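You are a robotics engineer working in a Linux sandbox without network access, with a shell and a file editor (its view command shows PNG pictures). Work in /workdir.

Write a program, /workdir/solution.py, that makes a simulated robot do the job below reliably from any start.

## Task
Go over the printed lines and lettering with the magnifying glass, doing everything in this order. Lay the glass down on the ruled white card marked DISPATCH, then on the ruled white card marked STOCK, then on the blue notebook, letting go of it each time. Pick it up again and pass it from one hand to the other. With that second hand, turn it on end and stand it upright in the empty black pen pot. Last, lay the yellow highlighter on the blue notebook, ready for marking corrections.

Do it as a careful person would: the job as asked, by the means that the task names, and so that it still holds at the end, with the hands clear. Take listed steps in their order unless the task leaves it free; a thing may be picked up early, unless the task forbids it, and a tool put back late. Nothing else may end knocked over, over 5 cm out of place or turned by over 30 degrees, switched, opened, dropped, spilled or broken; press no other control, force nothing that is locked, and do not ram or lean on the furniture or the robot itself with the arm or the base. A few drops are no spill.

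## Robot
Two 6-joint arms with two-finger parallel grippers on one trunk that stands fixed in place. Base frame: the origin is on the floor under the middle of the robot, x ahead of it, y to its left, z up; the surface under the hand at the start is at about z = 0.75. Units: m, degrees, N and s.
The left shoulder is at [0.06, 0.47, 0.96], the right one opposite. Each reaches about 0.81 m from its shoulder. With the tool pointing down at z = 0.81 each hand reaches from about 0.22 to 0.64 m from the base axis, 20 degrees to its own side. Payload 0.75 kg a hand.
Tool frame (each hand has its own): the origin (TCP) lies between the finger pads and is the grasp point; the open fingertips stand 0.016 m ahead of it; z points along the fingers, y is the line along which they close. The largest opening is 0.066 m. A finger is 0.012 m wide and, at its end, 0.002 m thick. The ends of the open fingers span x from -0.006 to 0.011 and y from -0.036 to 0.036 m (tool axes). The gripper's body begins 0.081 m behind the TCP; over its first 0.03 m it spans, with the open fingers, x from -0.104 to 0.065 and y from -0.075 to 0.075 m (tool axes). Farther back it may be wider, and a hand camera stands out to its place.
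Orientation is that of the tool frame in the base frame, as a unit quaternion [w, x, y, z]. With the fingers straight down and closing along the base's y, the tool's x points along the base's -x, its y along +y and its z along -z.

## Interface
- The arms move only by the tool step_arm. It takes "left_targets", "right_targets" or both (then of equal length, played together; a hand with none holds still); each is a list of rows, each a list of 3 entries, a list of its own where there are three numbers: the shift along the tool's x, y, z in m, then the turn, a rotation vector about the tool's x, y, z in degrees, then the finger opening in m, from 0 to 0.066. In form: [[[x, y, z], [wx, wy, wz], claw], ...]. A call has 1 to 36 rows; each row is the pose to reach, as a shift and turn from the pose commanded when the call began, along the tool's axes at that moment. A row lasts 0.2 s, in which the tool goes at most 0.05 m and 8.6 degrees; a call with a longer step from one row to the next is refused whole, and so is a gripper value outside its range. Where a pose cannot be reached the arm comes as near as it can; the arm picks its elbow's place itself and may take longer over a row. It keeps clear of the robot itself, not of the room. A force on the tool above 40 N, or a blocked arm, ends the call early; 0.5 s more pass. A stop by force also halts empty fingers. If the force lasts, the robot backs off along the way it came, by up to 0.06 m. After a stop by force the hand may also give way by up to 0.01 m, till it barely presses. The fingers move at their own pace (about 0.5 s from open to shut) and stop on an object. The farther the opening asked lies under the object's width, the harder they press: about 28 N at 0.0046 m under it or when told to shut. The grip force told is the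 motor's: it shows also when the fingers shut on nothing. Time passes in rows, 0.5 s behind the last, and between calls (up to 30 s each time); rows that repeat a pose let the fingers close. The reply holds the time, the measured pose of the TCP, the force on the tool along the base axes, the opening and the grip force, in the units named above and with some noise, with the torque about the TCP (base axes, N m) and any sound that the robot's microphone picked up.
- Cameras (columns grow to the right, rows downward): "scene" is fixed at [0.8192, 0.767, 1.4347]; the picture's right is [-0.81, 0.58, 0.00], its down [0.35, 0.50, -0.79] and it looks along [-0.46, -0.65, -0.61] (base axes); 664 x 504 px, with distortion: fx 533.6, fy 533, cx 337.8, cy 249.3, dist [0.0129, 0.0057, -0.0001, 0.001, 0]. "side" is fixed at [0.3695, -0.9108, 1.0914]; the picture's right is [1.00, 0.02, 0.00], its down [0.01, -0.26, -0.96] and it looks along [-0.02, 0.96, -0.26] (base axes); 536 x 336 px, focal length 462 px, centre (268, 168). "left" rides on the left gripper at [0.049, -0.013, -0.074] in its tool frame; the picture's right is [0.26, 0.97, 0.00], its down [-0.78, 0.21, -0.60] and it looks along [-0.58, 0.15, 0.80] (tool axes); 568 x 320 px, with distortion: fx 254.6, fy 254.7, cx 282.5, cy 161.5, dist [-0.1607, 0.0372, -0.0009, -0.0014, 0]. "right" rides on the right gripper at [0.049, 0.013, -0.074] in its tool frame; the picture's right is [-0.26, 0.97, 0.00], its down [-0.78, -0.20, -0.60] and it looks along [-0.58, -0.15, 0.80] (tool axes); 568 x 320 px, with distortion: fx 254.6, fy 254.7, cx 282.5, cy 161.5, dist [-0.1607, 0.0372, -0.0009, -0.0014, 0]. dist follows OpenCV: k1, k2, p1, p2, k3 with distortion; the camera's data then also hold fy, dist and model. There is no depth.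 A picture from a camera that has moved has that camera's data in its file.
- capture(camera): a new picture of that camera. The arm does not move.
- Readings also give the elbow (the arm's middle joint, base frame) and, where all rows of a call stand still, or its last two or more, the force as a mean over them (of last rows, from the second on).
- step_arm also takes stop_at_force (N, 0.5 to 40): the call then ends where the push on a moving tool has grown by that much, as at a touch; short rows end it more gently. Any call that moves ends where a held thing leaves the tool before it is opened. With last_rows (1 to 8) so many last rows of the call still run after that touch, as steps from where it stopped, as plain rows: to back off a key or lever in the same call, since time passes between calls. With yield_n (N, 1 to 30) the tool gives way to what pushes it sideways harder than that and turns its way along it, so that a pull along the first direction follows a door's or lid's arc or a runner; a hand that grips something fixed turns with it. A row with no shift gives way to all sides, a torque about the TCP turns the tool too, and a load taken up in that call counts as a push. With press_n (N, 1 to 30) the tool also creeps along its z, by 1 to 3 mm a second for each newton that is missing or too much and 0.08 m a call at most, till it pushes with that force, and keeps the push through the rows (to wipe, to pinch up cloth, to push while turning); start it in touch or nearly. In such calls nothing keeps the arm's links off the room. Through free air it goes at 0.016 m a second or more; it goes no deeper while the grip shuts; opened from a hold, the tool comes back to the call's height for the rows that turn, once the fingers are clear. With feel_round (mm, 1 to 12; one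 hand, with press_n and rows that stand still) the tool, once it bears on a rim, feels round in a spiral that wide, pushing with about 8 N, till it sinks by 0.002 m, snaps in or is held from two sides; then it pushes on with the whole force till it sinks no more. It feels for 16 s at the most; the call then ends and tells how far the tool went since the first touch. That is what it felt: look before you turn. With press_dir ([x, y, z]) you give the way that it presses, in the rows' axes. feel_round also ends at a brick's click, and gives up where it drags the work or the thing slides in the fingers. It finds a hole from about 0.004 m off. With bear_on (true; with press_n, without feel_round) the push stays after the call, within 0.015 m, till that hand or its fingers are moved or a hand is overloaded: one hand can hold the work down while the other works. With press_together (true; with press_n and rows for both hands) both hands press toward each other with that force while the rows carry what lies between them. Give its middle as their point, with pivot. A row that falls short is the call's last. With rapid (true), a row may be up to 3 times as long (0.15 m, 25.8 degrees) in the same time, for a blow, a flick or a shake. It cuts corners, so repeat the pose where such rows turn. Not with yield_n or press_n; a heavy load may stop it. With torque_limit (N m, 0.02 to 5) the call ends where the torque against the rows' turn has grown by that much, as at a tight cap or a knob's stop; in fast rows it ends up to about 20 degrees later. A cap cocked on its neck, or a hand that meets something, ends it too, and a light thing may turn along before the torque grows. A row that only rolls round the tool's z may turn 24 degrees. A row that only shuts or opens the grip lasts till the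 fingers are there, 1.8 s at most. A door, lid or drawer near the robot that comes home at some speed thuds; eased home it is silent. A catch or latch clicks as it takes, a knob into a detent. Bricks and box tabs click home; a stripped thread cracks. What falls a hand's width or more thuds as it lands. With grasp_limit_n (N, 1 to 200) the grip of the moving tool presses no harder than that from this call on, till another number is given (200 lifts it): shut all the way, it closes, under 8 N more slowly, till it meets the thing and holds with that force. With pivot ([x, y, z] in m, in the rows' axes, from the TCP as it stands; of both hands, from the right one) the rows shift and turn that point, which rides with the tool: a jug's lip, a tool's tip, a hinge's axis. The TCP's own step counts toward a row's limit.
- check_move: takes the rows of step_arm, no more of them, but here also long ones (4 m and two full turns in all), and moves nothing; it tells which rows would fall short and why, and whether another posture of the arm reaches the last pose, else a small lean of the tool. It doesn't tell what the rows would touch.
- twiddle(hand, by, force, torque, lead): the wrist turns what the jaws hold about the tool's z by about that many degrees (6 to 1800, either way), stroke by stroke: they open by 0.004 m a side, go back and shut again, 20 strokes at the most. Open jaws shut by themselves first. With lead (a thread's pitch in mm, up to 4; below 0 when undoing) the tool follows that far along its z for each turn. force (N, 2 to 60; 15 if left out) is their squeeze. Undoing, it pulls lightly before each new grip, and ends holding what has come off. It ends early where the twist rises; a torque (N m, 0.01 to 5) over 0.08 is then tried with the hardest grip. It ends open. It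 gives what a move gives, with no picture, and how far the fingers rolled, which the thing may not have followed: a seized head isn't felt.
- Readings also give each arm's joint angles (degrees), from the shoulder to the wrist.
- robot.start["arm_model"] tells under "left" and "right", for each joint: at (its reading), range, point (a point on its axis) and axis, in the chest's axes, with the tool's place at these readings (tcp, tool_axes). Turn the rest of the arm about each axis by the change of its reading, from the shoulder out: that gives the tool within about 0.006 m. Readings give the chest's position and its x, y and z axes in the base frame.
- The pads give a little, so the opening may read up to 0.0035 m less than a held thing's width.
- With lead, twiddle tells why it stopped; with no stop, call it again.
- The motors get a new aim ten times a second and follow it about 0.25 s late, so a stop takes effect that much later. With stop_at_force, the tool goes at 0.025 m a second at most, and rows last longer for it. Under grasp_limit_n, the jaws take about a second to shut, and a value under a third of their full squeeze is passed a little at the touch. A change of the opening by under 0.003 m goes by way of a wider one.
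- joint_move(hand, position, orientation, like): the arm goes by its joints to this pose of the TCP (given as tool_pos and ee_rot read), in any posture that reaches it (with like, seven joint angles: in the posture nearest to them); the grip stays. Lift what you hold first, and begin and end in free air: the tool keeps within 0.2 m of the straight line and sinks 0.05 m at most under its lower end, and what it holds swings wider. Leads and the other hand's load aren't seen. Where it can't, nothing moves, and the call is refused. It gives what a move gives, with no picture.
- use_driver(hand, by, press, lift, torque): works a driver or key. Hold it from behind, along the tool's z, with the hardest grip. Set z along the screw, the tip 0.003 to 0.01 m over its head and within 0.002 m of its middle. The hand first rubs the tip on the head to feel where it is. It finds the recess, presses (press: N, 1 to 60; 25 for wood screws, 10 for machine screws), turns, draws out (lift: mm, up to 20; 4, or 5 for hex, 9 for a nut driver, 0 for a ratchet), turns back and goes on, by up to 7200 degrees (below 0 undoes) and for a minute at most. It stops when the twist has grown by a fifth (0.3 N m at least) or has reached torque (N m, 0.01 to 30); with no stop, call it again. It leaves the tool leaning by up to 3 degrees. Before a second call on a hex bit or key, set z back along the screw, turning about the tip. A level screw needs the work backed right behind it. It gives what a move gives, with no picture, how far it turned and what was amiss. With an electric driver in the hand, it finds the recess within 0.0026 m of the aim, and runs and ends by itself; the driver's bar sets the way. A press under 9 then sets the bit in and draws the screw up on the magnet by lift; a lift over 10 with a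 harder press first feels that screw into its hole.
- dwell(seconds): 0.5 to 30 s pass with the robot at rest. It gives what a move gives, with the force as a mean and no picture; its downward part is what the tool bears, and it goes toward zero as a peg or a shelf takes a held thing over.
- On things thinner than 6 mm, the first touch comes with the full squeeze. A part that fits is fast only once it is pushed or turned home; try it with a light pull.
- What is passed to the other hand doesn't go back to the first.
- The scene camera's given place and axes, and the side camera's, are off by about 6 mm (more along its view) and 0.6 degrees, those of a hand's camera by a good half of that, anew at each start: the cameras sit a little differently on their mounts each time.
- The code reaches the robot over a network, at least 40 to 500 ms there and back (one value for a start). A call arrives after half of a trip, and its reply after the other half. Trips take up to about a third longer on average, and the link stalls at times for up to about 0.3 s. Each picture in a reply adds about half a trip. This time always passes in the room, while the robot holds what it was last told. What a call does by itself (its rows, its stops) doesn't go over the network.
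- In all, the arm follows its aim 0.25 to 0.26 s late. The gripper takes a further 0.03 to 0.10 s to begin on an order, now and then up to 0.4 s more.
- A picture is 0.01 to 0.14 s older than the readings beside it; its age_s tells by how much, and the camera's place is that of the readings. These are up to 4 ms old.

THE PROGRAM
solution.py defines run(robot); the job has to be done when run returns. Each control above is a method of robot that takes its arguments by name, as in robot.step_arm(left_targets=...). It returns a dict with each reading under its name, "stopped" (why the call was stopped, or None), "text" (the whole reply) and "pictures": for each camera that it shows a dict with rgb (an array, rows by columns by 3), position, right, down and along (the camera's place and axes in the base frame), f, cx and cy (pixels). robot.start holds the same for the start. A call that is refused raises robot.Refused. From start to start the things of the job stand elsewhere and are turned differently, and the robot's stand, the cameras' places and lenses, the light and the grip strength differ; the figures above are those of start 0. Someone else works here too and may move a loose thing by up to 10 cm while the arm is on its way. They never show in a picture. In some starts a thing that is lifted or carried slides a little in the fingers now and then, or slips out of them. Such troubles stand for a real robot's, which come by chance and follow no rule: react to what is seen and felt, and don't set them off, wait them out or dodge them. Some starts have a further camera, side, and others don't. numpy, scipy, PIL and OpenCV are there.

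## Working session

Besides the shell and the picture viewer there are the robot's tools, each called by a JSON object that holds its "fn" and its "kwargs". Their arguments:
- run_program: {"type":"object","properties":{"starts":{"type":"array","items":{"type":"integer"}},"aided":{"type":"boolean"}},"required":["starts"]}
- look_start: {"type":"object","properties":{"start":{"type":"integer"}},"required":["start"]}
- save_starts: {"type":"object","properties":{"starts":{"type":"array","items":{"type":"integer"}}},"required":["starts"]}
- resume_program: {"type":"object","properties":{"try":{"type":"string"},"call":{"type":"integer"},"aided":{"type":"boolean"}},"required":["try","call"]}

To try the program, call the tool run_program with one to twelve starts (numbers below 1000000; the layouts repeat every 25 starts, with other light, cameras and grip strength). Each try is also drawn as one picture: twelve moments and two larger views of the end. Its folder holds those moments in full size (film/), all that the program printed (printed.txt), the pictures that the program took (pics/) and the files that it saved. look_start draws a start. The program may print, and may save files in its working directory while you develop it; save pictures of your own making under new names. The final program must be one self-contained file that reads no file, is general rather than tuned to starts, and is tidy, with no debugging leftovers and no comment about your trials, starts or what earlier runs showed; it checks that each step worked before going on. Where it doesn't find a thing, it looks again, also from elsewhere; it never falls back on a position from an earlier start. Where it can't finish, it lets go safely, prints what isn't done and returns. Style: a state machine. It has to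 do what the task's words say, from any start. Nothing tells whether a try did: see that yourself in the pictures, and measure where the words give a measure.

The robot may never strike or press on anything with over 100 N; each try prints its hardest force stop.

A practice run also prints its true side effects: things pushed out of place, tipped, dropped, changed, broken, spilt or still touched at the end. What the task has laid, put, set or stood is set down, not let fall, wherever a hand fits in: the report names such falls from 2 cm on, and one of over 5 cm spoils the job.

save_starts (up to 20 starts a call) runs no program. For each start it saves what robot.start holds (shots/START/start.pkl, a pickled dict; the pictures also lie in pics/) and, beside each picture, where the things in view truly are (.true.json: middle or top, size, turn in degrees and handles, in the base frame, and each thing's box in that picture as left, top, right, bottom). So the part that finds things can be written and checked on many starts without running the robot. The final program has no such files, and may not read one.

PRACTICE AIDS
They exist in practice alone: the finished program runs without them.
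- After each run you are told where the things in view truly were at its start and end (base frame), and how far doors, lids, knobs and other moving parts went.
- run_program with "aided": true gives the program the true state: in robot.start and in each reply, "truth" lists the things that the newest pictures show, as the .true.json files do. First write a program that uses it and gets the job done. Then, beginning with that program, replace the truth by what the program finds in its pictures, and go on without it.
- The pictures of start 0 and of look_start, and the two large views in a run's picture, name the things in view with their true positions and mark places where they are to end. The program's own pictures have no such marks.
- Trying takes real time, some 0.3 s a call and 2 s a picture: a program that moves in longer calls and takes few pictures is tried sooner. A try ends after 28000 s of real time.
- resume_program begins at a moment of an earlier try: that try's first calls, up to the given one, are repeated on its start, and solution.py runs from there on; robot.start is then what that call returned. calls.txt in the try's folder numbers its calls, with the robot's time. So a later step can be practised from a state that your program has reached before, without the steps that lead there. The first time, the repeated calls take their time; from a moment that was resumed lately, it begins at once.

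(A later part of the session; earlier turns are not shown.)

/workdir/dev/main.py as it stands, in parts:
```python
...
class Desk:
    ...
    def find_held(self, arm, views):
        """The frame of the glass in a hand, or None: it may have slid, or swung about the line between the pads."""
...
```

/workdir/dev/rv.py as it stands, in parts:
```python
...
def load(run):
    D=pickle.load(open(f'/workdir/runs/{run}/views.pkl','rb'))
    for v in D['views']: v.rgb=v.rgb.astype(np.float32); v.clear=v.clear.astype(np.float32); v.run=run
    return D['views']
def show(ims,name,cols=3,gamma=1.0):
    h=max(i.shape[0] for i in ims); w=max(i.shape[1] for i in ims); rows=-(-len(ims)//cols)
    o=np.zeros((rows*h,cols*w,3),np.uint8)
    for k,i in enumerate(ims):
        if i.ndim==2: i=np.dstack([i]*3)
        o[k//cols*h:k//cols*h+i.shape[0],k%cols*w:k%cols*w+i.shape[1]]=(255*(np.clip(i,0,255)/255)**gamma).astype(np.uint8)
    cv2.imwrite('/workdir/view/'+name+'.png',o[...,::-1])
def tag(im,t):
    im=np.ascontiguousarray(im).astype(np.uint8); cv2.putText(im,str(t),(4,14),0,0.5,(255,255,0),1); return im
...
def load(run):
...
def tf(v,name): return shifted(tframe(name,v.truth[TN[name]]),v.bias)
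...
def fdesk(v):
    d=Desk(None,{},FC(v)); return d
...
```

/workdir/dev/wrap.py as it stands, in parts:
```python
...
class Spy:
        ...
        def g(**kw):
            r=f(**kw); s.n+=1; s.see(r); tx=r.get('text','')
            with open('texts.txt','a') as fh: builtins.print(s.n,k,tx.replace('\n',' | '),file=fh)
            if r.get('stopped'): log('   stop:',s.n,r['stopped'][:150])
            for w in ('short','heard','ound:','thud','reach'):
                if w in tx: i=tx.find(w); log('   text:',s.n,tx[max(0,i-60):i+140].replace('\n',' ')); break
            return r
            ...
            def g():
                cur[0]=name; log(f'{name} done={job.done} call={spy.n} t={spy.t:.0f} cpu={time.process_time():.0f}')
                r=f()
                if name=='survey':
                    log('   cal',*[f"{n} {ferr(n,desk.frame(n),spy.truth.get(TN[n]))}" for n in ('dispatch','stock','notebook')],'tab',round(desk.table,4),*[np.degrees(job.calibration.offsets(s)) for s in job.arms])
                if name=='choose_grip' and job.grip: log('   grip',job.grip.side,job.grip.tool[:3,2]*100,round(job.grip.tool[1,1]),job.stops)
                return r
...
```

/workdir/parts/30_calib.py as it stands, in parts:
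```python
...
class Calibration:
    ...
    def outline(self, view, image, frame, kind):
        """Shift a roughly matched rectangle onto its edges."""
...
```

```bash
            if room < 0.008 or bulk[:, 2].min() < self.desk.table + 0.012 or np.abs(q - postures[0]).max() > 1.0:
                return OUT_OF_THE_QUESTION
            worst = max(worst, 3 * (shortfall(spare, 0.04) + shortfall(margin, 0.35) + shortfall(kink, 0.7))
                        + 8 * shortfall(room, 0.06) + 4 * shortfall(self.room_from_clutter(bulk), 0.025))
''')
a=s.index('    def placements'); b=s.index('    def effort')
s=s[:a]+'''    def placements(self, name, target):
        """Ways for a thing to lie on a card, the notebook or any free part of the desk, each with its cost."""
        if target == "desk":
            centres = [(lying(x, y, 0, self.desk.table), 0.0) for x in (0.34, 0.41) for y in (-0.26, -0.06, 0.04, 0.14, 0.24)]
        else:
            centres = [(self.desk.frame(target), 0.0)]
        if target == "notebook":
            centres += [(shifted(centres[0][0], (-0.01, side * 0.018, 0)), 1.5) for side in (1, -1)]
        free, result = self.desk.free_room(name, target), []
        for (centre, cost), yaw in itertools.product(centres, HEADINGS[::2 if target == "desk" else 1]):
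            frame = lying(*centre[:2, 3], yaw, centre[2, 3] + AXIS_HEIGHTS[name])
            if name == "glass" and target != "notebook":
                frame = frame @ pose(position=(-0.008, 0, 0))
            outline = apply(frame, OUTLINES[name])
            room, elbow_room = self.room_from_pot(outline), self.desk.sheet.read(free, outline).min()
            if room > 0.012 and (elbow_room > 0.005 or target != "desk"):
                askew = math.sin(yaw - yaw_of(centre)) ** 2 if target != "desk" else 0.0
                result.append((frame, cost + 0.5 * askew + 5 * shortfall(room, 0.05) + 12 * shortfall(elbow_room, 0.02)
                               + 4 * sum(apart(frame, other) < 0.03 and gap(frame, other)[1] < 0.4 for other in self.tried)))
        return result

'''+s[b:]
a=s.index('    def standing('); b=s.index('    def vantage')
s=s[:a]+'''    def resting(self, arm):
        """Tool pose and wrist bend that set the load down on a free spot, as flat as the grip allows; or None."""
        placements = sorted(self.placements(arm.load.name, "desk"), key=lambda item: item[1])
        end = pose(position=(-GLASS_HALF, 0, 0))
        for pitch, (frame, _), face, bend in itertools.product((0, 0.4, 0.6, 0.9), placements, (0, math.pi), (1, -1)):
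            tool = frame @ end @ pose(turn_y(-pitch) @ turn((face, 0, 0))) @ inverse(arm.load.frame @ end)
            if self.strain(arm, tool, bend, HOVER) < 10:
                return tool, bend
        return None

    def standing(self, held, near=None):
        """The best way for the left hand to stand the glass in the pot; a far pot is reached by leaning the glass."""
        arm, floor = self.arms["left"], self.desk.frame("pot")[:3, 3] + (0, 0, POT_FLOOR)
        outward, across, _ = turn_z(arm.kin.bearing(floor)).T
        options = []
        for spin, bend, lean in itertools.product(HEADINGS, (1, -1), (0.0, 0.22)):
            glass = upright(spin, floor + 0.045 * lean * outward, -lean * across)
            cost = self.strain(arm, glass @ inverse(held), bend, POT_HEIGHT + 0.02, fingers=False) + 12 * lean
            if near is not None:
                cost += 0.3 * np.abs(arm.posture(glass @ inverse(held), bend)[0] - near).max()
            options.append(Stance(cost, bend, glass))
        return min(options, key=lambda option: option.cost)

    def passing(self, held):
        """Where the right hand is to hold the glass out, level, and how the left is to take it by the ring."""
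        left, right = self.arms["left"], self.arms["right"]
        best = (OUT_OF_THE_QUESTION, None)
        for slant in np.radians((0, 20, 40, 55, 70)):
            taker = inverse(upright(0, np.zeros(3))) @ pose(pointing(0, slant), (0, 0, GLASS_HALF + RIM_GRIP))
            standing = self.standing(inverse(taker)).cost + 1.5 * slant ** 2
            for face in (0, math.pi):
                grip = pose(turn((face, 0, 0))) @ taker
                crowding = 20 * shortfall(nearest(apply(grip, HAND_POINTS), apply(inverse(held), HAND_POINTS)), 0.05)
                for x, y, yaw in itertools.product((0.36, 0.42), (-0.10, -0.04, 0.02), HEADINGS):
                    if standing + crowding >= best[0]:
                        break
                    glass = lying(x, y, yaw, self.desk.table + 0.17)
                    cost = standing + crowding + self.strain(right, glass @ inverse(held)) + 3 * math.hypot(x - 0.38, y + 0.04)
                    if cost < best[0]:
                        cost += max(self.strain(left, glass @ grip @ step, -1) for step in (np.eye(4), STAND_OFF))
                        cost += 0.3 * abs(left.posture(glass @ grip, -1)[0][3])
                        best = min(best, (cost, Pass(glass, grip)), key=lambda item: item[0])
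        return best[1]

'''+s[b:]
s=s.replace('''OUT_OF_THE_QUESTION = 1e3
''','''OUT_OF_THE_QUESTION = 1e3
STAND_OFF = pose(position=(0.025, 0, -0.075))           # from the second hand's grip to where it sees the whole ring
''')
s=s.replace('''    def outlook(self, arm, point):
        """A posture from which to watch a point, as near to it as the other arm allows."""''','''    def outlook(self, arm, point, unlike=()):
        """A posture from which to watch a point, as near as the other arm allows, and not from the places in unlike."""''')
s=s.replace("room = np.linalg.norm(self.body(arm, q)[:, None] - obstacle, axis=2).min()","room = nearest(self.body(arm, q), obstacle)")
s=s.replace('''                            + abs(math.atan2(distance + 0.08, 0.17) - lean - 0.55), q))''','''                            + abs(math.atan2(distance + 0.08, 0.17) - lean - 0.55)
                            + sum(3 * shortfall(np.linalg.norm(tool[:3, 3] - place), 0.2) for place in unlike), q))''')
s=s.replace('''            rooms.append(min(self.room(points), points[:, 2].min() - self.desk.table - 0.015,
                             np.linalg.norm(points[:, None] - obstacle, axis=2).min() - 0.03))
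        return min(rooms) - min(0.035, rooms[0] - 0.004, rooms[-1] - 0.004)
''','''            rooms.append((self.room(points), points[:, 2].min() - self.desk.table - 0.015,
                          self.room_from_clutter(points) + 0.005, nearest(points, obstacle) - 0.03))
        rooms = np.array(rooms)
        return (rooms.min(0) - np.minimum(0.035, rooms[[0, -1]].min(0) - 0.004)).min()
''')
open(p,'w').write(s)
E
cat > parts/70_job.py <<'E'


# ---------------------------------------------------------------------------------------------------- the job

Step = namedtuple("Step", "thing target words")
STEPS = (Step("glass", "dispatch", "laying the magnifying glass on the DISPATCH card"),
         Step("glass", "stock", "laying the magnifying glass on the STOCK card"),
         Step("glass", "notebook", "laying the magnifying glass on the notebook"),
         Step("glass", "pot", "passing the magnifying glass to the other hand and standing it in the pen pot"),
         Step("marker", "notebook", "laying the highlighter on the notebook"))

# Hand poses for a look round, and for an arm that waits: x, y, z, heading, lean.
ROUNDS = {"left": ((0.37, 0.36, 1.02, -10, -10), (0.39, 0.38, 0.99, -85, -10), (0.53, 0.27, 0.98, -150, -5),
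                   (0.43, 0.12, 0.98, -100, -15), (0.32, 0.20, 0.96, -30, 5), (0.41, 0.12, 0.98, 55, -10)),
          "right": ((0.36, -0.06, 0.99, 70, -5), (0.40, -0.32, 0.99, 95, -10), (0.52, -0.22, 0.98, 160, -10),
                    (0.31, -0.22, 0.97, 20, -15), (0.40, -0.08, 0.97, -90, -15))}
PARKED = {"left": (0.36, 0.52, 1.04, 0, 0), "right": (0.33, -0.42, 1.04, 0, 0)}
GRIP_WIDTHS = {"glass": (0.0105, 0.0225), "marker": (0.011, 0.021), "ring": (0.005, 0.02)}
ON_TARGET = {"dispatch": 0.028, "stock": 0.028, "notebook": 0.04}       # from the target's middle
MOST_SETBACKS = 9                       # in one step


def hand_pose(x, y, z, heading, lean):
    return pose(pointing(math.radians(heading), math.radians(lean)), (x, y, z))


class Job:
    """The state machine.  Each state is a method that returns the next state, or None at the end."""

    def __init__(self, robot):
        self.robot = robot
        self.calibration = Calibration()
        self.arms = {side: Arm(robot, side, self.calibration) for side in ("left", "right")}
        self.left, self.right = self.arms.values()
        self.desk = Desk(robot, self.arms, self.calibration)
        self.planner = Planner(self.arms, self.desk)
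        self.done = 0                   # how many of the steps
        self.passed = False             # whether the glass has changed hands
        self.surveys = 0
        self.setbacks = [0] * (len(STEPS) + 1)
        self.trouble = None             # the latest setback
        self.doubted = None             # where the hand's camera last failed to confirm a thing
        self.outlooks = []              # from where the right hand has watched the pot
        self.grip = self.stops = self.plan = None

    def run(self):
        state = self.survey
        while state:
            try:
                state = state()
            except (Setback, self.robot.Refused) as trouble:
                print(f"Setback: {trouble}")
                self.trouble = trouble
                self.setbacks[self.done] += 1
                if isinstance(trouble, Dropped):
                    self.desk.frames[trouble.name] = self.desk.laid(trouble.name, *trouble.frame[:2, 3], yaw_of(trouble.frame))
                state = self.recover if self.setbacks[self.done] <= MOST_SETBACKS else self.give_up

    @property
    def step(self):
        return STEPS[self.done]

    @property
    def last_grips(self):
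        """The grips with which the thing is to be picked up after its last stop."""
        return [] if self.step.thing == "marker" else standing_grips() if self.passed else passing_grips()

    @property
    def going_on(self):
        """The state that comes next, going by what the hands hold."""
        if self.done == len(STEPS):
            return self.finish
        if not (self.left.load or self.right.load):
            return self.locate
        return self.carry if self.stops else self.turn_on_end if self.passed else self.present

    # Moves and looks that the states share.

    def travel(self, arm, goal):
        for q in self.planner.route(arm, goal):
            arm.swing(q)

    def park(self, arm):
        goal = arm.posture(hand_pose(*PARKED[arm.side]))[0]
        if np.abs(goal - arm.reading).max() > 0.15:
            self.travel(arm, goal)

    def take_turn(self, side):
        """The arm that is to work, with the other one out of its way."""
        self.park(self.left if side == "right" else self.right)
        return self.arms[side]

    def hover(self, arm, tool, bend=1):
        self.travel(arm, arm.posture(raised(tool, HOVER), bend)[0])

    @staticmethod
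    def close_on(arm, name):
        arm.set_claw(0.0, 5)
        if not GRIP_WIDTHS[name][0] < arm.opening < GRIP_WIDTHS[name][1]:
            raise Setback(f"the {arm.side} hand closed to {arm.opening:.3f} m, which is not the {name}")

    @staticmethod
    def let_go(arm, opening=GRIP_OPENING):
        arm.load = None
        arm.set_claw(arm.opening + 0.006, 2)
        arm.set_claw(opening, 4)

    def glance(self):
        """A picture of the whole desk, which also keeps track of the pot."""
        view = self.desk.look("scene")
        self.desk.find("pot", [view], 0.13)
        return view

    def view_point(self, point, distance=0.27, unlike=()):
        """A picture of a point from whichever empty hand gets the better look."""
        options = {side: self.planner.vantage(arm, point, distance, unlike) for side, arm in self.arms.items()
                   if not arm.load}
        busy = min(options, key=lambda side: np.linalg.norm(self.arms[side].tool[:3, 3] - point))
        side = min(options, key=lambda side: options[side][0] + (side != busy))
        if options[side][0] >= OUT_OF_THE_QUESTION:
            return self.desk.look("scene")
        self.travel(self.take_turn(side), options[side][1])
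        return self.desk.look(side)

    def sight(self, name, landmark=None):
        """Look at a thing, and at the landmark under it, from other sides and farther off until they are seen."""
        if self.desk.frame(name) is None:
            raise Lost(f"the {name} has not been found yet")
        views, eyes = [], []
        for distance in (0.27, 0.31, 0.35):
            views.append(self.view_point(self.desk.frame(name)[:3, 3], distance, eyes))
            eyes.append(views[-1].eye)
            if len(eyes) > 1:
                views.append(self.glance())
            frame = self.desk.find(name, views)
            if frame is not None and (landmark is None or any(landmark in view.landmarks for view in views)):
                return frame
        raise Lost(f"the {name if frame is None else landmark} is not to be seen")

    def look_round(self, arm):
        """Pictures from all round one side of the desk; each survey takes them from somewhat other places."""
        twist, height = 25 * (0, 1, -1)[self.surveys % 3], 0.03 * (self.surveys % 2)
        for x, y, z, heading, lean in ROUNDS[arm.side]:
            tools = [hand_pose(x, y, z + height + lift, heading + twist, lean) for lift in (0, 0.04, 0.08)]
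            tools = [tool for tool in tools if self.planner.strain(arm, tool) < 6]
            if tools:
                self.travel(arm, arm.posture(tools[0])[0])
                yield self.desk.look(arm.side)

    def read_cards(self, views):
        """Go and look closely at the white rectangles that could not be read, until both cards are known."""
        unread = sorted((sighting for view in views for sighting in view.unread), key=lambda item: -item[0])
        closer = []
        for _, frame in unread:
            cards = [self.desk.frame(name) for name in ("dispatch", "stock") if name in self.calibration.known]
            if len(cards) == 2 or len(closer) == 6:
                break
            eyes = [view.eye for place, view in closer if apart(place, frame) < 0.05]
            if len(eyes) < 2 and all(apart(card, frame) > 0.05 for card in cards):
                closer.append((frame, self.view_point(frame[:3, 3], 0.27, eyes)))
        return [view for _, view in closer]

    def watch_pot(self):
        """Pictures of the pot from the right hand and from the scene camera, in which it has been found."""
        views = [self.desk.look(camera, landmarks=False) for camera in ("right", "scene")]
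        if self.desk.find("pot", views, 0.15) is None:
            raise Lost("the pot is not to be seen")
        return views

    def take_outlook(self):
        """Put the right hand where it sees the pot and what is above it, each time in a new place."""
        point = self.desk.frame("pot")[:3, 3] + (0, 0, 0.12)
        self.travel(self.right, self.planner.outlook(self.right, point, self.outlooks))
        self.outlooks.append(self.right.tool[:3, 3])

    # The states.

    def survey(self):
        """Look round with every camera that is free, which calibrates them, and find the things."""
        views = [self.desk.look("scene")]
        for side in ("right", "left"):
            if not self.arms[side].load:
                views += self.look_round(self.take_turn(side))
        views.append(self.desk.look("scene"))
        self.surveys += 1
        for view in views:
            self.calibration.place(view)
        self.desk.find("pot", views)
        views += self.read_cards(views)
        for name in ("glass", "marker"):
            if all(arm.load is None or arm.load.name != name for arm in self.arms.values()):
                self.desk.find(name, views)
        missing = [name for name in (*Calibration.SIZES, "pot") if self.desk.frame(name) is None]
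        if missing:
            raise Lost("not found: " + ", ".join(missing))
        if not (self.left.load or self.right.load):
            self.desk.map_clutter(views)
        return self.going_on

    def locate(self):
        self.sight(self.step.thing)
        return self.choose_grip

    def choose_grip(self):
        """Plan for the whole way ahead; if no grip leads to the next stop, go by way of a free spot on the desk."""
        name = self.step.thing
        stops = [step.target for step in STEPS[self.done:] if step.thing == name and step.target != "pot"]
        sides = ("left",) if self.passed and name == "glass" else ("left", "right")
        for self.stops in (stops, ["desk"] + stops):
            self.grip = self.planner.grip(name, self.desk.frame(name), self.stops, self.last_grips, sides)
            if self.grip:
                return self.grasp
        raise Setback(f"no hand can get a grip on the {name}")

    def grasp(self):
        name, arm = self.step.thing, self.take_turn(self.grip.side)
        arm.set_claw(GRIP_OPENING, 1)
        planned = self.desk.frame(name)
        self.hover(arm, planned @ self.grip.tool)
        frame = self.desk.find(name, [self.desk.look(arm.side)], 0.13)
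        if frame is None or not alike(frame, planned):
            if self.doubted is None or not alike(self.doubted, planned):
                self.doubted = planned
                raise Setback(f"the {name} is no longer seen where it was")
            frame = self.desk.frames[name] = planned
        if arm.lower(frame @ self.grip.tool) > 0.005:
            raise Setback("the fingers came down on something")
        self.close_on(arm, name)
        held = inverse(arm.tool) @ frame
        held[1, 3] = 0.0
        arm.load = Load(name, held)
        arm.rise(arm.tool[2, 3] + HOVER)
        for landmark, size in Calibration.SIZES.items():
            if covers(self.desk.frame(landmark), size, frame[:3, 3]):
                self.calibration.loosen(landmark)
        return self.going_on

    def carry(self):
        arm, target = self.take_turn(self.grip.side), self.stops[0]
        name, grip = arm.load.name, self.grip._replace(tool=inverse(arm.load.frame))
        expected = {key: self.desk.frame(key) for key in (target, "pot") if key != "desk"}
        frame = self.planner.placement(grip, self.planner.worth(name, self.stops, self.last_grips), arm.reading)[1]
        if frame is None:
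            if target == "desk":
                raise Setback(f"the {arm.side} hand finds no place for the {name}")
            self.stops = ["desk"] + self.stops
            return self.carry
        self.hover(arm, frame @ grip.tool)
        self.desk.look(arm.side)
        self.glance()
        moved = [key for key, place in expected.items() if apart(place, self.desk.frame(key)) > 0.012]
        if moved:
            raise Setback(f"the {moved[0]} has been moved")
        self.desk.frames[name] = frame
        return self.lay

    def lay(self):
        arm = self.arms[self.grip.side]
        frame = self.desk.frame(arm.load.name)
        tool = frame @ inverse(arm.load.frame)
        self.planner.tried.append(frame)
        self.calibration.loosen(self.stops[0])
        if arm.lower(tool) > 0.012:
            raise Setback(f"the {arm.load.name} met something on the way down")
        self.let_go(arm)
        arm.rise(tool[2, 3] + HOVER)
        return self.check_laid

    def check_laid(self):
        name, target = self.step.thing, self.stops[0]
        if target == "desk":
            return self.locate
        if apart(self.sight(name, target), self.desk.frame(target)) > ON_TARGET[target]:
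            raise Setback(f"the {name} does not lie in the middle of the {target}")
        self.done += 1
        self.planner.tried.clear()
        return self.choose_grip if name == "glass" else self.finish

    def present(self):
        """The right hand holds the glass out level, and the left comes to look at its ring."""
        self.take_turn("right")
        self.plan = self.planner.passing(self.right.load.frame)
        if self.plan is None:
            self.stops = ["desk"]
            raise Setback("with this grip the glass can't be passed and stood in the pot")
        tool = self.plan.glass @ inverse(self.right.load.frame)
        self.travel(self.right, self.right.posture(tool)[0])
        self.right.settle(tool, 0.006)
        self.left.set_claw(FULL_OPENING, 1)
        self.travel(self.left, self.left.posture(self.plan.glass @ self.plan.taker @ STAND_OFF, -1)[0])
        return self.take

    def take(self):
        """The left hand takes the ring between its fingers; only then the right lets go of the handle."""
        left, right = self.left, self.right
        for _ in range(3):
            views = [self.desk.look("left", landmarks=False)]
            glass = self.desk.find_held(right, views + [self.desk.look("right", landmarks=False)])
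            if glass is None:
                raise Setback("the glass is not to be seen in the right hand")
            if gap(glass, self.plan.glass)[1] < 0.17:
                break
            right.settle(self.plan.glass @ inverse(right.load.frame), 0.006)
        else:
            self.stops = ["desk"]
            raise Setback("the glass keeps drooping")
        left.settle(backed(glass @ self.plan.taker, 0.048), 0.003)
        self.desk.find_held(right, views + [self.desk.look("left", landmarks=False)])
        glass = right.tool @ right.load.frame
        left.settle(glass @ self.plan.taker, 0.002)
        self.close_on(left, "ring")
        self.let_go(right)
        left.load, self.passed = Load("glass", inverse(self.plan.taker)), True
        right.back_off(0.06)
        return self.turn_on_end

    def turn_on_end(self):
        arm = self.take_turn("left")
        self.glance()
        self.plan = self.planner.standing(arm.load.frame, arm.reading)
        if self.plan.cost >= OUT_OF_THE_QUESTION:
            raise Lost("the pot is out of reach")
        tool = raised(self.plan.glass, POT_HEIGHT + 0.025) @ inverse(arm.load.frame)
        self.travel(arm, arm.posture(tool, self.plan.bend)[0])
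        arm.settle(tool, 0.003)
        self.take_outlook()
        return self.aim

    def aim(self):
        """Bring the end of the handle over the pot, going by pictures that show both."""
        arm = self.left
        for _ in range(4):
            before = self.desk.frame("pot")
            views = self.watch_pot()
            shift = self.desk.frame("pot")[:3, 3] - before[:3, 3]
            self.plan = self.plan._replace(glass=shifted(self.plan.glass, shift))
            if np.linalg.norm(shift) > 0.025:
                raise Setback("the pot has been moved")
            glass = self.desk.find_held(arm, views)
            if glass is None or glass[:3, 0] @ self.plan.glass[:3, 0] < math.cos(0.17):
                raise Setback("the glass does not hang as it should")
            miss = apply(self.plan.glass, (-GLASS_HALF, 0, 0)) - apply(glass, (-GLASS_HALF, 0, 0))
            if np.linalg.norm(miss[:2]) < 0.006:
                self.plan = self.plan._replace(glass=shifted(glass, miss))
                return self.stand
            arm.settle(shifted(arm.tool, miss + (0, 0, POT_HEIGHT + 0.025)), 0.003)
        raise Setback("the handle does not come to rest over the pot")

    def stand(self):
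        """Lower the handle into the pot, see that it is inside, set it on the floor and let go."""
        arm, pot = self.left, self.desk.frame("pot")
        tool = self.plan.glass @ inverse(arm.load.frame)
        if arm.lower(raised(tool, 0.035)) > 0.01:
            raise Setback("the glass met the pot's rim")
        self.desk.find_held(arm, self.watch_pot())
        tip = arm.tool @ arm.load.frame @ pose(position=(-GLASS_HALF, 0, 0))
        if apart(tip, self.desk.frame("pot")) > POT_RADIUS - 0.008:
            raise Setback("the handle is not inside the pot")
        drop = tip[2, 3] - pot[2, 3] - POT_FLOOR
        if arm.lower(raised(arm.tool, -drop - 0.01)) > 0.03:
            raise Setback("the glass did not reach the pot's floor")
        self.let_go(arm, FULL_OPENING)
        self.desk.glass_in_pot = True
        arm.back_off(0.07)
        arm.rise(self.desk.table + 0.27)
        return self.check_stood

    def check_stood(self):
        self.park(self.left)
        for _ in range(3):
            if self.desk.find_in_pot(self.watch_pot()) is not None:
                self.done += 1
                return self.locate
            self.take_outlook()
        self.desk.glass_in_pot = False
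        self.desk.frames["glass"] = self.desk.laid("glass", *self.desk.frame("pot")[:2, 3], 0.0)
        raise Setback("the glass does not stand in the pot")

    def recover(self):
        """Get both hands clear of whatever they touch, and go on from where things are."""
        for arm in self.arms.values():
            arm.set_claw(arm.claw if arm.load else max(arm.claw, GRIP_OPENING))
            arm.check_load()
            if not arm.load and apart(arm.tool, hand_pose(*PARKED[arm.side])) > 0.05:
                arm.back_off(0.06)
            in_pot = arm.load and self.passed and self.step.thing == "glass" and not self.stops
            arm.rise(self.desk.table + (0.31 if in_pot else 0.09))
        if self.desk.glass_in_pot and self.done < 4:
            return self.check_stood
        return self.survey if isinstance(self.trouble, Lost) else self.going_on

    def finish(self):
        """Draw both hands back, and see that the highlighter has stayed on the notebook."""
        for arm in self.arms.values():
            self.park(arm)
        marker = self.desk.find("marker", [self.desk.look("scene")], 0.13)
        if marker is not None and not covers(self.desk.frame("notebook"), BOOK_SIZE, marker[:3, 3]):
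            self.done -= 1
            raise Setback("the highlighter is no longer on the notebook")
        print("The job is done.")

    def give_up(self):
        """Set down what is held, draw the hands back and say what is left undone."""
        for arm in self.arms.values():
            try:
                if arm.load:
                    self.set_down(arm)
                arm.rise(self.desk.table + 0.1)
                self.park(arm)
            except (Setback, self.robot.Refused) as trouble:
                print(f"Setback: {trouble}")
        for step in STEPS[self.done:]:
            print(f"Not done: {step.words}.")

    def set_down(self, arm):
        tool, bend = self.planner.resting(arm) or (None, 1)
        if tool is None:
            tool = raised(arm.tool, self.desk.table + FINGERTIP - arm.tool[2, 3])
        else:
            self.hover(arm, tool, bend)
        arm.lower(tool)
        self.let_go(arm)
        arm.back_off(0.06)


def run(robot):
    Job(robot).run()
E
sh dev/build.sh; cd dev; python3 -c "import main"; cat > t10.py <<'E'
from rv import *
class LA:
    def __init__(s,v,side): s.load=Load(*v.loads[side][0]); s.tool=v.loads[side][1]
def rep(tagn,v,d,side,views):
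    a=LA(v,side); t=time.time(); f0=d.best_fit; got=[]
    d.best_fit=lambda *x:(got.append(f0(*x)),got[-1])[1]
    d.find_held(a,views); d.best_fit=f0; f=got[0]; T=tf(v,'glass'); p=(0.085,0,0) if side=='right' else (-0.095,0,0)
    print('   ',tagn,f'q={f.quality:.2f} ev={f.evidence:.0f} err',(apply(f.frame,p)-apply(T,p))*1000,'prior err',(apply(LA(v,side).tool@LA(v,side).load.frame,p)-apply(T,p))*1000,'ang',round(np.degrees(np.arccos(f.frame[:3,0]@T[:3,0])),1),'tilt',v.truth[TN['glass']]['tilt'],round(time.time()-t,1))
for r in runs('010','011'):
    A=load(r); print(r)
    H=[v for v in A if v.state=='hand_over' and v.loads['right'][0]]
    L=[v for v in H if v.camera=='left']; R=[v for v in H if v.camera=='right']
    if L:
        d=fdesk(L[0]); rep('L ',L[0],d,'right',L[:1]); rep('LL',L[0],d,'right',L[:2])
        if R: rep('R ',R[0],d,'right',R[:1]); rep('LR',L[0],d,'right',[L[0],R[0]])
    for s in('turn_on_end','stand'):
        I=[i for i,v in enumerate(A) if v.state==s and v.camera=='right']
        if I:
            v=A[I[-1]]; W=A[I[-1]:I[-1]+2]; d=fdesk(v); rep(s,v,d,'left',W); d.frames['pot']=shifted(tf(v,'pot'),(0.05,0.02,0)); f=d.find('pot',W,0.15); print('      pot',None if f is None else (f-tf(v,'pot'))[:3,3]*1000)
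    I=[i for i,v in enumerate(A) if v.state=='check_stood']
    if I:
        W=[A[i] for i in I]; v=W[0]; d=fdesk(v); d.frames['pot']=tf(v,'pot'); f=d.find_in_pot(W); print('    inpot',None if f is None else ((f-tf(v,'glass'))[:3,3]*1000,PARTS['glass'][0].judge(W,f)[1:]))
        W=[A[12],A[10]]; d.frames['pot']=tf(W[0],'pot'); f0=d.best_fit; d.best_fit=lambda *x:(lambda f:(print('      empty',PARTS['glass'][0].judge(W,f.frame)[1:]),f)[1])(f0(*x)); d.find_in_pot(W)
E
python3 t10.py
```

```text
010_start0
    L  q=0.43 ev=27 err [ 15.15 -12.05 -10.38] prior err [ 1.41  2.16 15.58] ang 3.2 tilt 10 0.9
    LL q=0.43 ev=51 err [ 9.72 -7.19 -8.66] prior err [ 1.41  2.16 15.58] ang 1.5 tilt 10 1.5
    inpot (array([2.59, 2.73, 0.44]), (np.float64(65.83127670288086), np.float64(0.4209469143706973), np.float64(192.0)))
      empty (np.float64(4.0392631530761705), np.float64(0.128672293896945), np.float64(96.0))
010_start2
    L  q=0.47 ev=35 err [ 18.59 -18.01  -8.16] prior err [ 0.12 -1.42 12.2 ] ang 0.8 tilt 8 0.7
    LL q=0.39 ev=55 err [11.91 -6.79 -7.09] prior err [ 0.12 -1.42 12.2 ] ang 1.4 tilt 8 1.5
    inpot (array([-2.44,  3.61,  0.44]), (np.float64(62.93459014892578), np.float64(0.40660688192537514), np.float64(192.0)))
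      empty (np.float64(2.715189266204833), np.float64(0.11205227415866374), np.float64(132.3125))
010_start3
    L  q=0.51 ev=32 err [  7.87 -19.59  -7.96] prior err [ 4.18 -1.61 -4.55] ang 5.4 tilt 1 0.6
    LL q=0.42 ev=61 err [ 13.5  -26.34  -8.93] prior err [ 4.18 -1.61 -4.55] ang 4.9 tilt 1 1.3
    inpot (array([ 1.83,  0.73, -3.85]), (np.float64(62.383637237548825), np.float64(0.40387939226509323), np.float64(192.0)))
      empty (np.float64(13.95054473876953), np.float64(0.2221749503657503), np.float64(96.0))
011_start1
    L  q=0.38 ev=40 err [  2.31  -1.42 -10.41] prior err [-3.39  3.81  3.22] ang 6.3 tilt 2 0.6
    LL q=0.39 ev=67 err [ 15.01 -13.27  -8.97] prior err [-3.39  3.81  3.22] ang 2.5 tilt 2 1.2
    R  q=0.33 ev=17 err [ 3.62 11.58 -8.53] prior err [-4.26  3.56  0.07] ang 4.6 tilt 0 0.6
    LR q=0.34 ev=46 err [ 6.32 29.33 -1.78] prior err [-3.39  3.81  3.22] ang 0.4 tilt 2 1.0
    turn_on_end q=0.53 ev=72 err [ 4.2   0.61 -1.49] prior err [ 5.07 -7.2   5.54] ang 0.7 tilt 92 1.1
      pot [ 0.28 -1.85 -0.25]
    stand q=0.51 ev=56 err [ 2.2  -3.55 -1.39] prior err [ 6.27 -7.65  6.53] ang 2.2 tilt 92 0.9
      pot [ 1.91 -1.05 -0.87]
    inpot (array([ 1.72,  0.47, -0.18]), (np.float64(56.41688919067383), np.float64(0.47159907361174774), np.float64(139.130859375)))
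      empty (np.float64(14.278185272216795), np.float64(0.22526589879449807), np.float64(96.0))
011_start14
    L  q=0.46 ev=41 err [-1.7   1.74 -2.35] prior err [-5.28  6.13 35.23] ang 0.7 tilt 20 0.6
    LL q=0.34 ev=46 err [-2.27 -5.63 -5.2 ] prior err [-5.28  6.13 35.23] ang 2.1 tilt 20 0.7
    R  q=0.40 ev=19 err [  3.5    5.15 -15.57] prior err [-2.49  6.59 34.62] ang 6.4 tilt 19 0.6
    LR q=0.43 ev=52 err [-0.71 -0.65 -3.18] prior err [-5.28  6.13 35.23] ang 2.0 tilt 20 0.8
011_start18
    L  q=0.44 ev=24 err [ 4.44 -6.83 -6.42] prior err [-2.7   6.04 -3.93] ang 3.4 tilt 1 0.4
    LL q=0.27 ev=34 err [20.94  8.84 -2.13] prior err [-2.7   6.04 -3.93] ang 2.7 tilt 1 0.8
    R  q=0.36 ev=19 err [  5.09  11.52 -10.05] prior err [-2.48  6.8  -0.27] ang 3.0 tilt 1 0.4
    LR q=0.41 ev=35 err [-2.96 -0.37 -4.8 ] prior err [-2.7   6.04 -3.93] ang 1.1 tilt 1 0.8
    turn_on_end q=0.58 ev=108 err [ 1.48 -4.61 -3.86] prior err [ 3.67 -2.26 -0.23] ang 1.0 tilt 90 0.8
      pot [ 1.65 -3.5  -2.47]
    stand q=0.47 ev=83 err [ 1.29 -5.55 -4.04] prior err [ 0.17 -4.97  5.87] ang 1.6 tilt 91 0.8
      pot [ 1.49 -3.4  -2.99]
    inpot (array([-9.2 ,  0.79, -6.45]), (np.float64(75.61180953979492), np.float64(0.469365393761361), np.float64(192.0)))
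      empty (np.float64(9.947840118408202), np.float64(0.1844135860227189), np.float64(96.0))
011_start5
    L  q=0.55 ev=67 err [11.08 -8.95 -1.91] prior err [ 2.96  2.52 10.46] ang 12.0 tilt 7 0.6
    LL q=0.42 ev=93 err [ 9.3  -5.96 -1.6 ] prior err [ 2.96  2.52 10.46] ang 11.9 tilt 7 1.0
    R  q=0.38 ev=16 err [ 2.95  4.28 -5.6 ] prior err [ 0.2   3.5  11.46] ang 2.8 tilt 6 0.4
    LR q=0.40 ev=45 err [ 6.86 -1.88 -2.75] prior err [ 2.96  2.52 10.46] ang 2.8 tilt 7 0.6
    turn_on_end q=0.61 ev=126 err [ 2.46 -1.4  -1.67] prior err [ 3.7  -4.97  8.88] ang 1.4 tilt 91 0.7
      pot [4.2  0.62 0.23]
    stand q=0.42 ev=77 err [ 3.08 -1.74  0.45] prior err [ 5.05 -4.91  9.43] ang 0.6 tilt 91 0.7
      pot [3.84 0.61 0.24]
    inpot (array([-0.83,  7.55,  2.7 ]), (np.float64(52.238365936279294), np.float64(0.3536552769122737), np.float64(192.0)))
      empty (np.float64(12.448676919937133), np.float64(0.2142179554565488), np.float64(90.2353515625))
011_start7
    L  q=0.43 ev=45 err [  9.1  -16.97  -9.74] prior err [ 2.86 -5.06 -0.69] ang 7.9 tilt 1 0.6
    LL q=0.38 ev=76 err [  8.47 -15.39  -9.12] prior err [ 2.86 -5.06 -0.69] ang 8.0 tilt 1 1.3
    R  q=0.34 ev=20 err [  5.83  15.43 -13.55] prior err [ 3.86 -4.06 -0.69] ang 3.7 tilt 1 0.7
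    LR q=0.33 ev=50 err [11.71  9.82 -5.66] prior err [ 2.86 -5.06 -0.69] ang 7.8 tilt 1 1.1
    turn_on_end q=0.66 ev=132 err [-0.41 -0.84 -1.15] prior err [-2.11 -0.72 -6.07] ang 1.4 tilt 91 1.1
      pot [ 1.1   0.65 -0.98]
    stand q=0.59 ev=119 err [ 0.3  -3.24 -2.53] prior err [-1.74 -1.37 -6.41] ang 1.5 tilt 91 1.3
      pot [ 1.35  0.46 -0.66]
    inpot (array([-0.27,  3.76, -1.87]), (np.float64(87.57857971191406), np.float64(0.5286068302570003), np.float64(192.0)))
      empty (np.float64(9.462893533706664), np.float64(0.17556154940809524), np.float64(102.0))
011_start9
```

```bash
cd /workdir/dev; cat > t11.py <<'E'
from rv import *
class LA:
    def __init__(s,v,side): s.load=Load(*v.loads[side][0]); s.tool=v.loads[side][1]
out=[]
for r in ('010_start2','010_start3','011_start7','011_start5'):
    A=load(r); L=[v for v in A if v.state=='hand_over' and v.loads['right'][0] and v.camera=='left'][:2]
    d=fdesk(L[0]); f=d.find_held(LA(L[0],'right'),L)
    for v in L:
        im=np.ascontiguousarray((255*(v.rgb/255)**0.55).astype(np.uint8))[:240,170:470]; im=cv2.resize(im,None,fx=2,fy=2,interpolation=cv2.INTER_CUBIC)
        for g,c in((f,(255,0,0)),(tf(v,'glass'),(0,255,0))):
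            px,_,k=SHAPES['glass'].outline(v,g[None])
            for p in px[0][k[0]]: cv2.circle(im,tuple(np.rint((p-(170,0))*2).astype(int).tolist()),1,c,-1)
        out.append(tag(im,r))
show(out[:6],'a',3)
E
python3 t11.py
```

```text
(no output)
```

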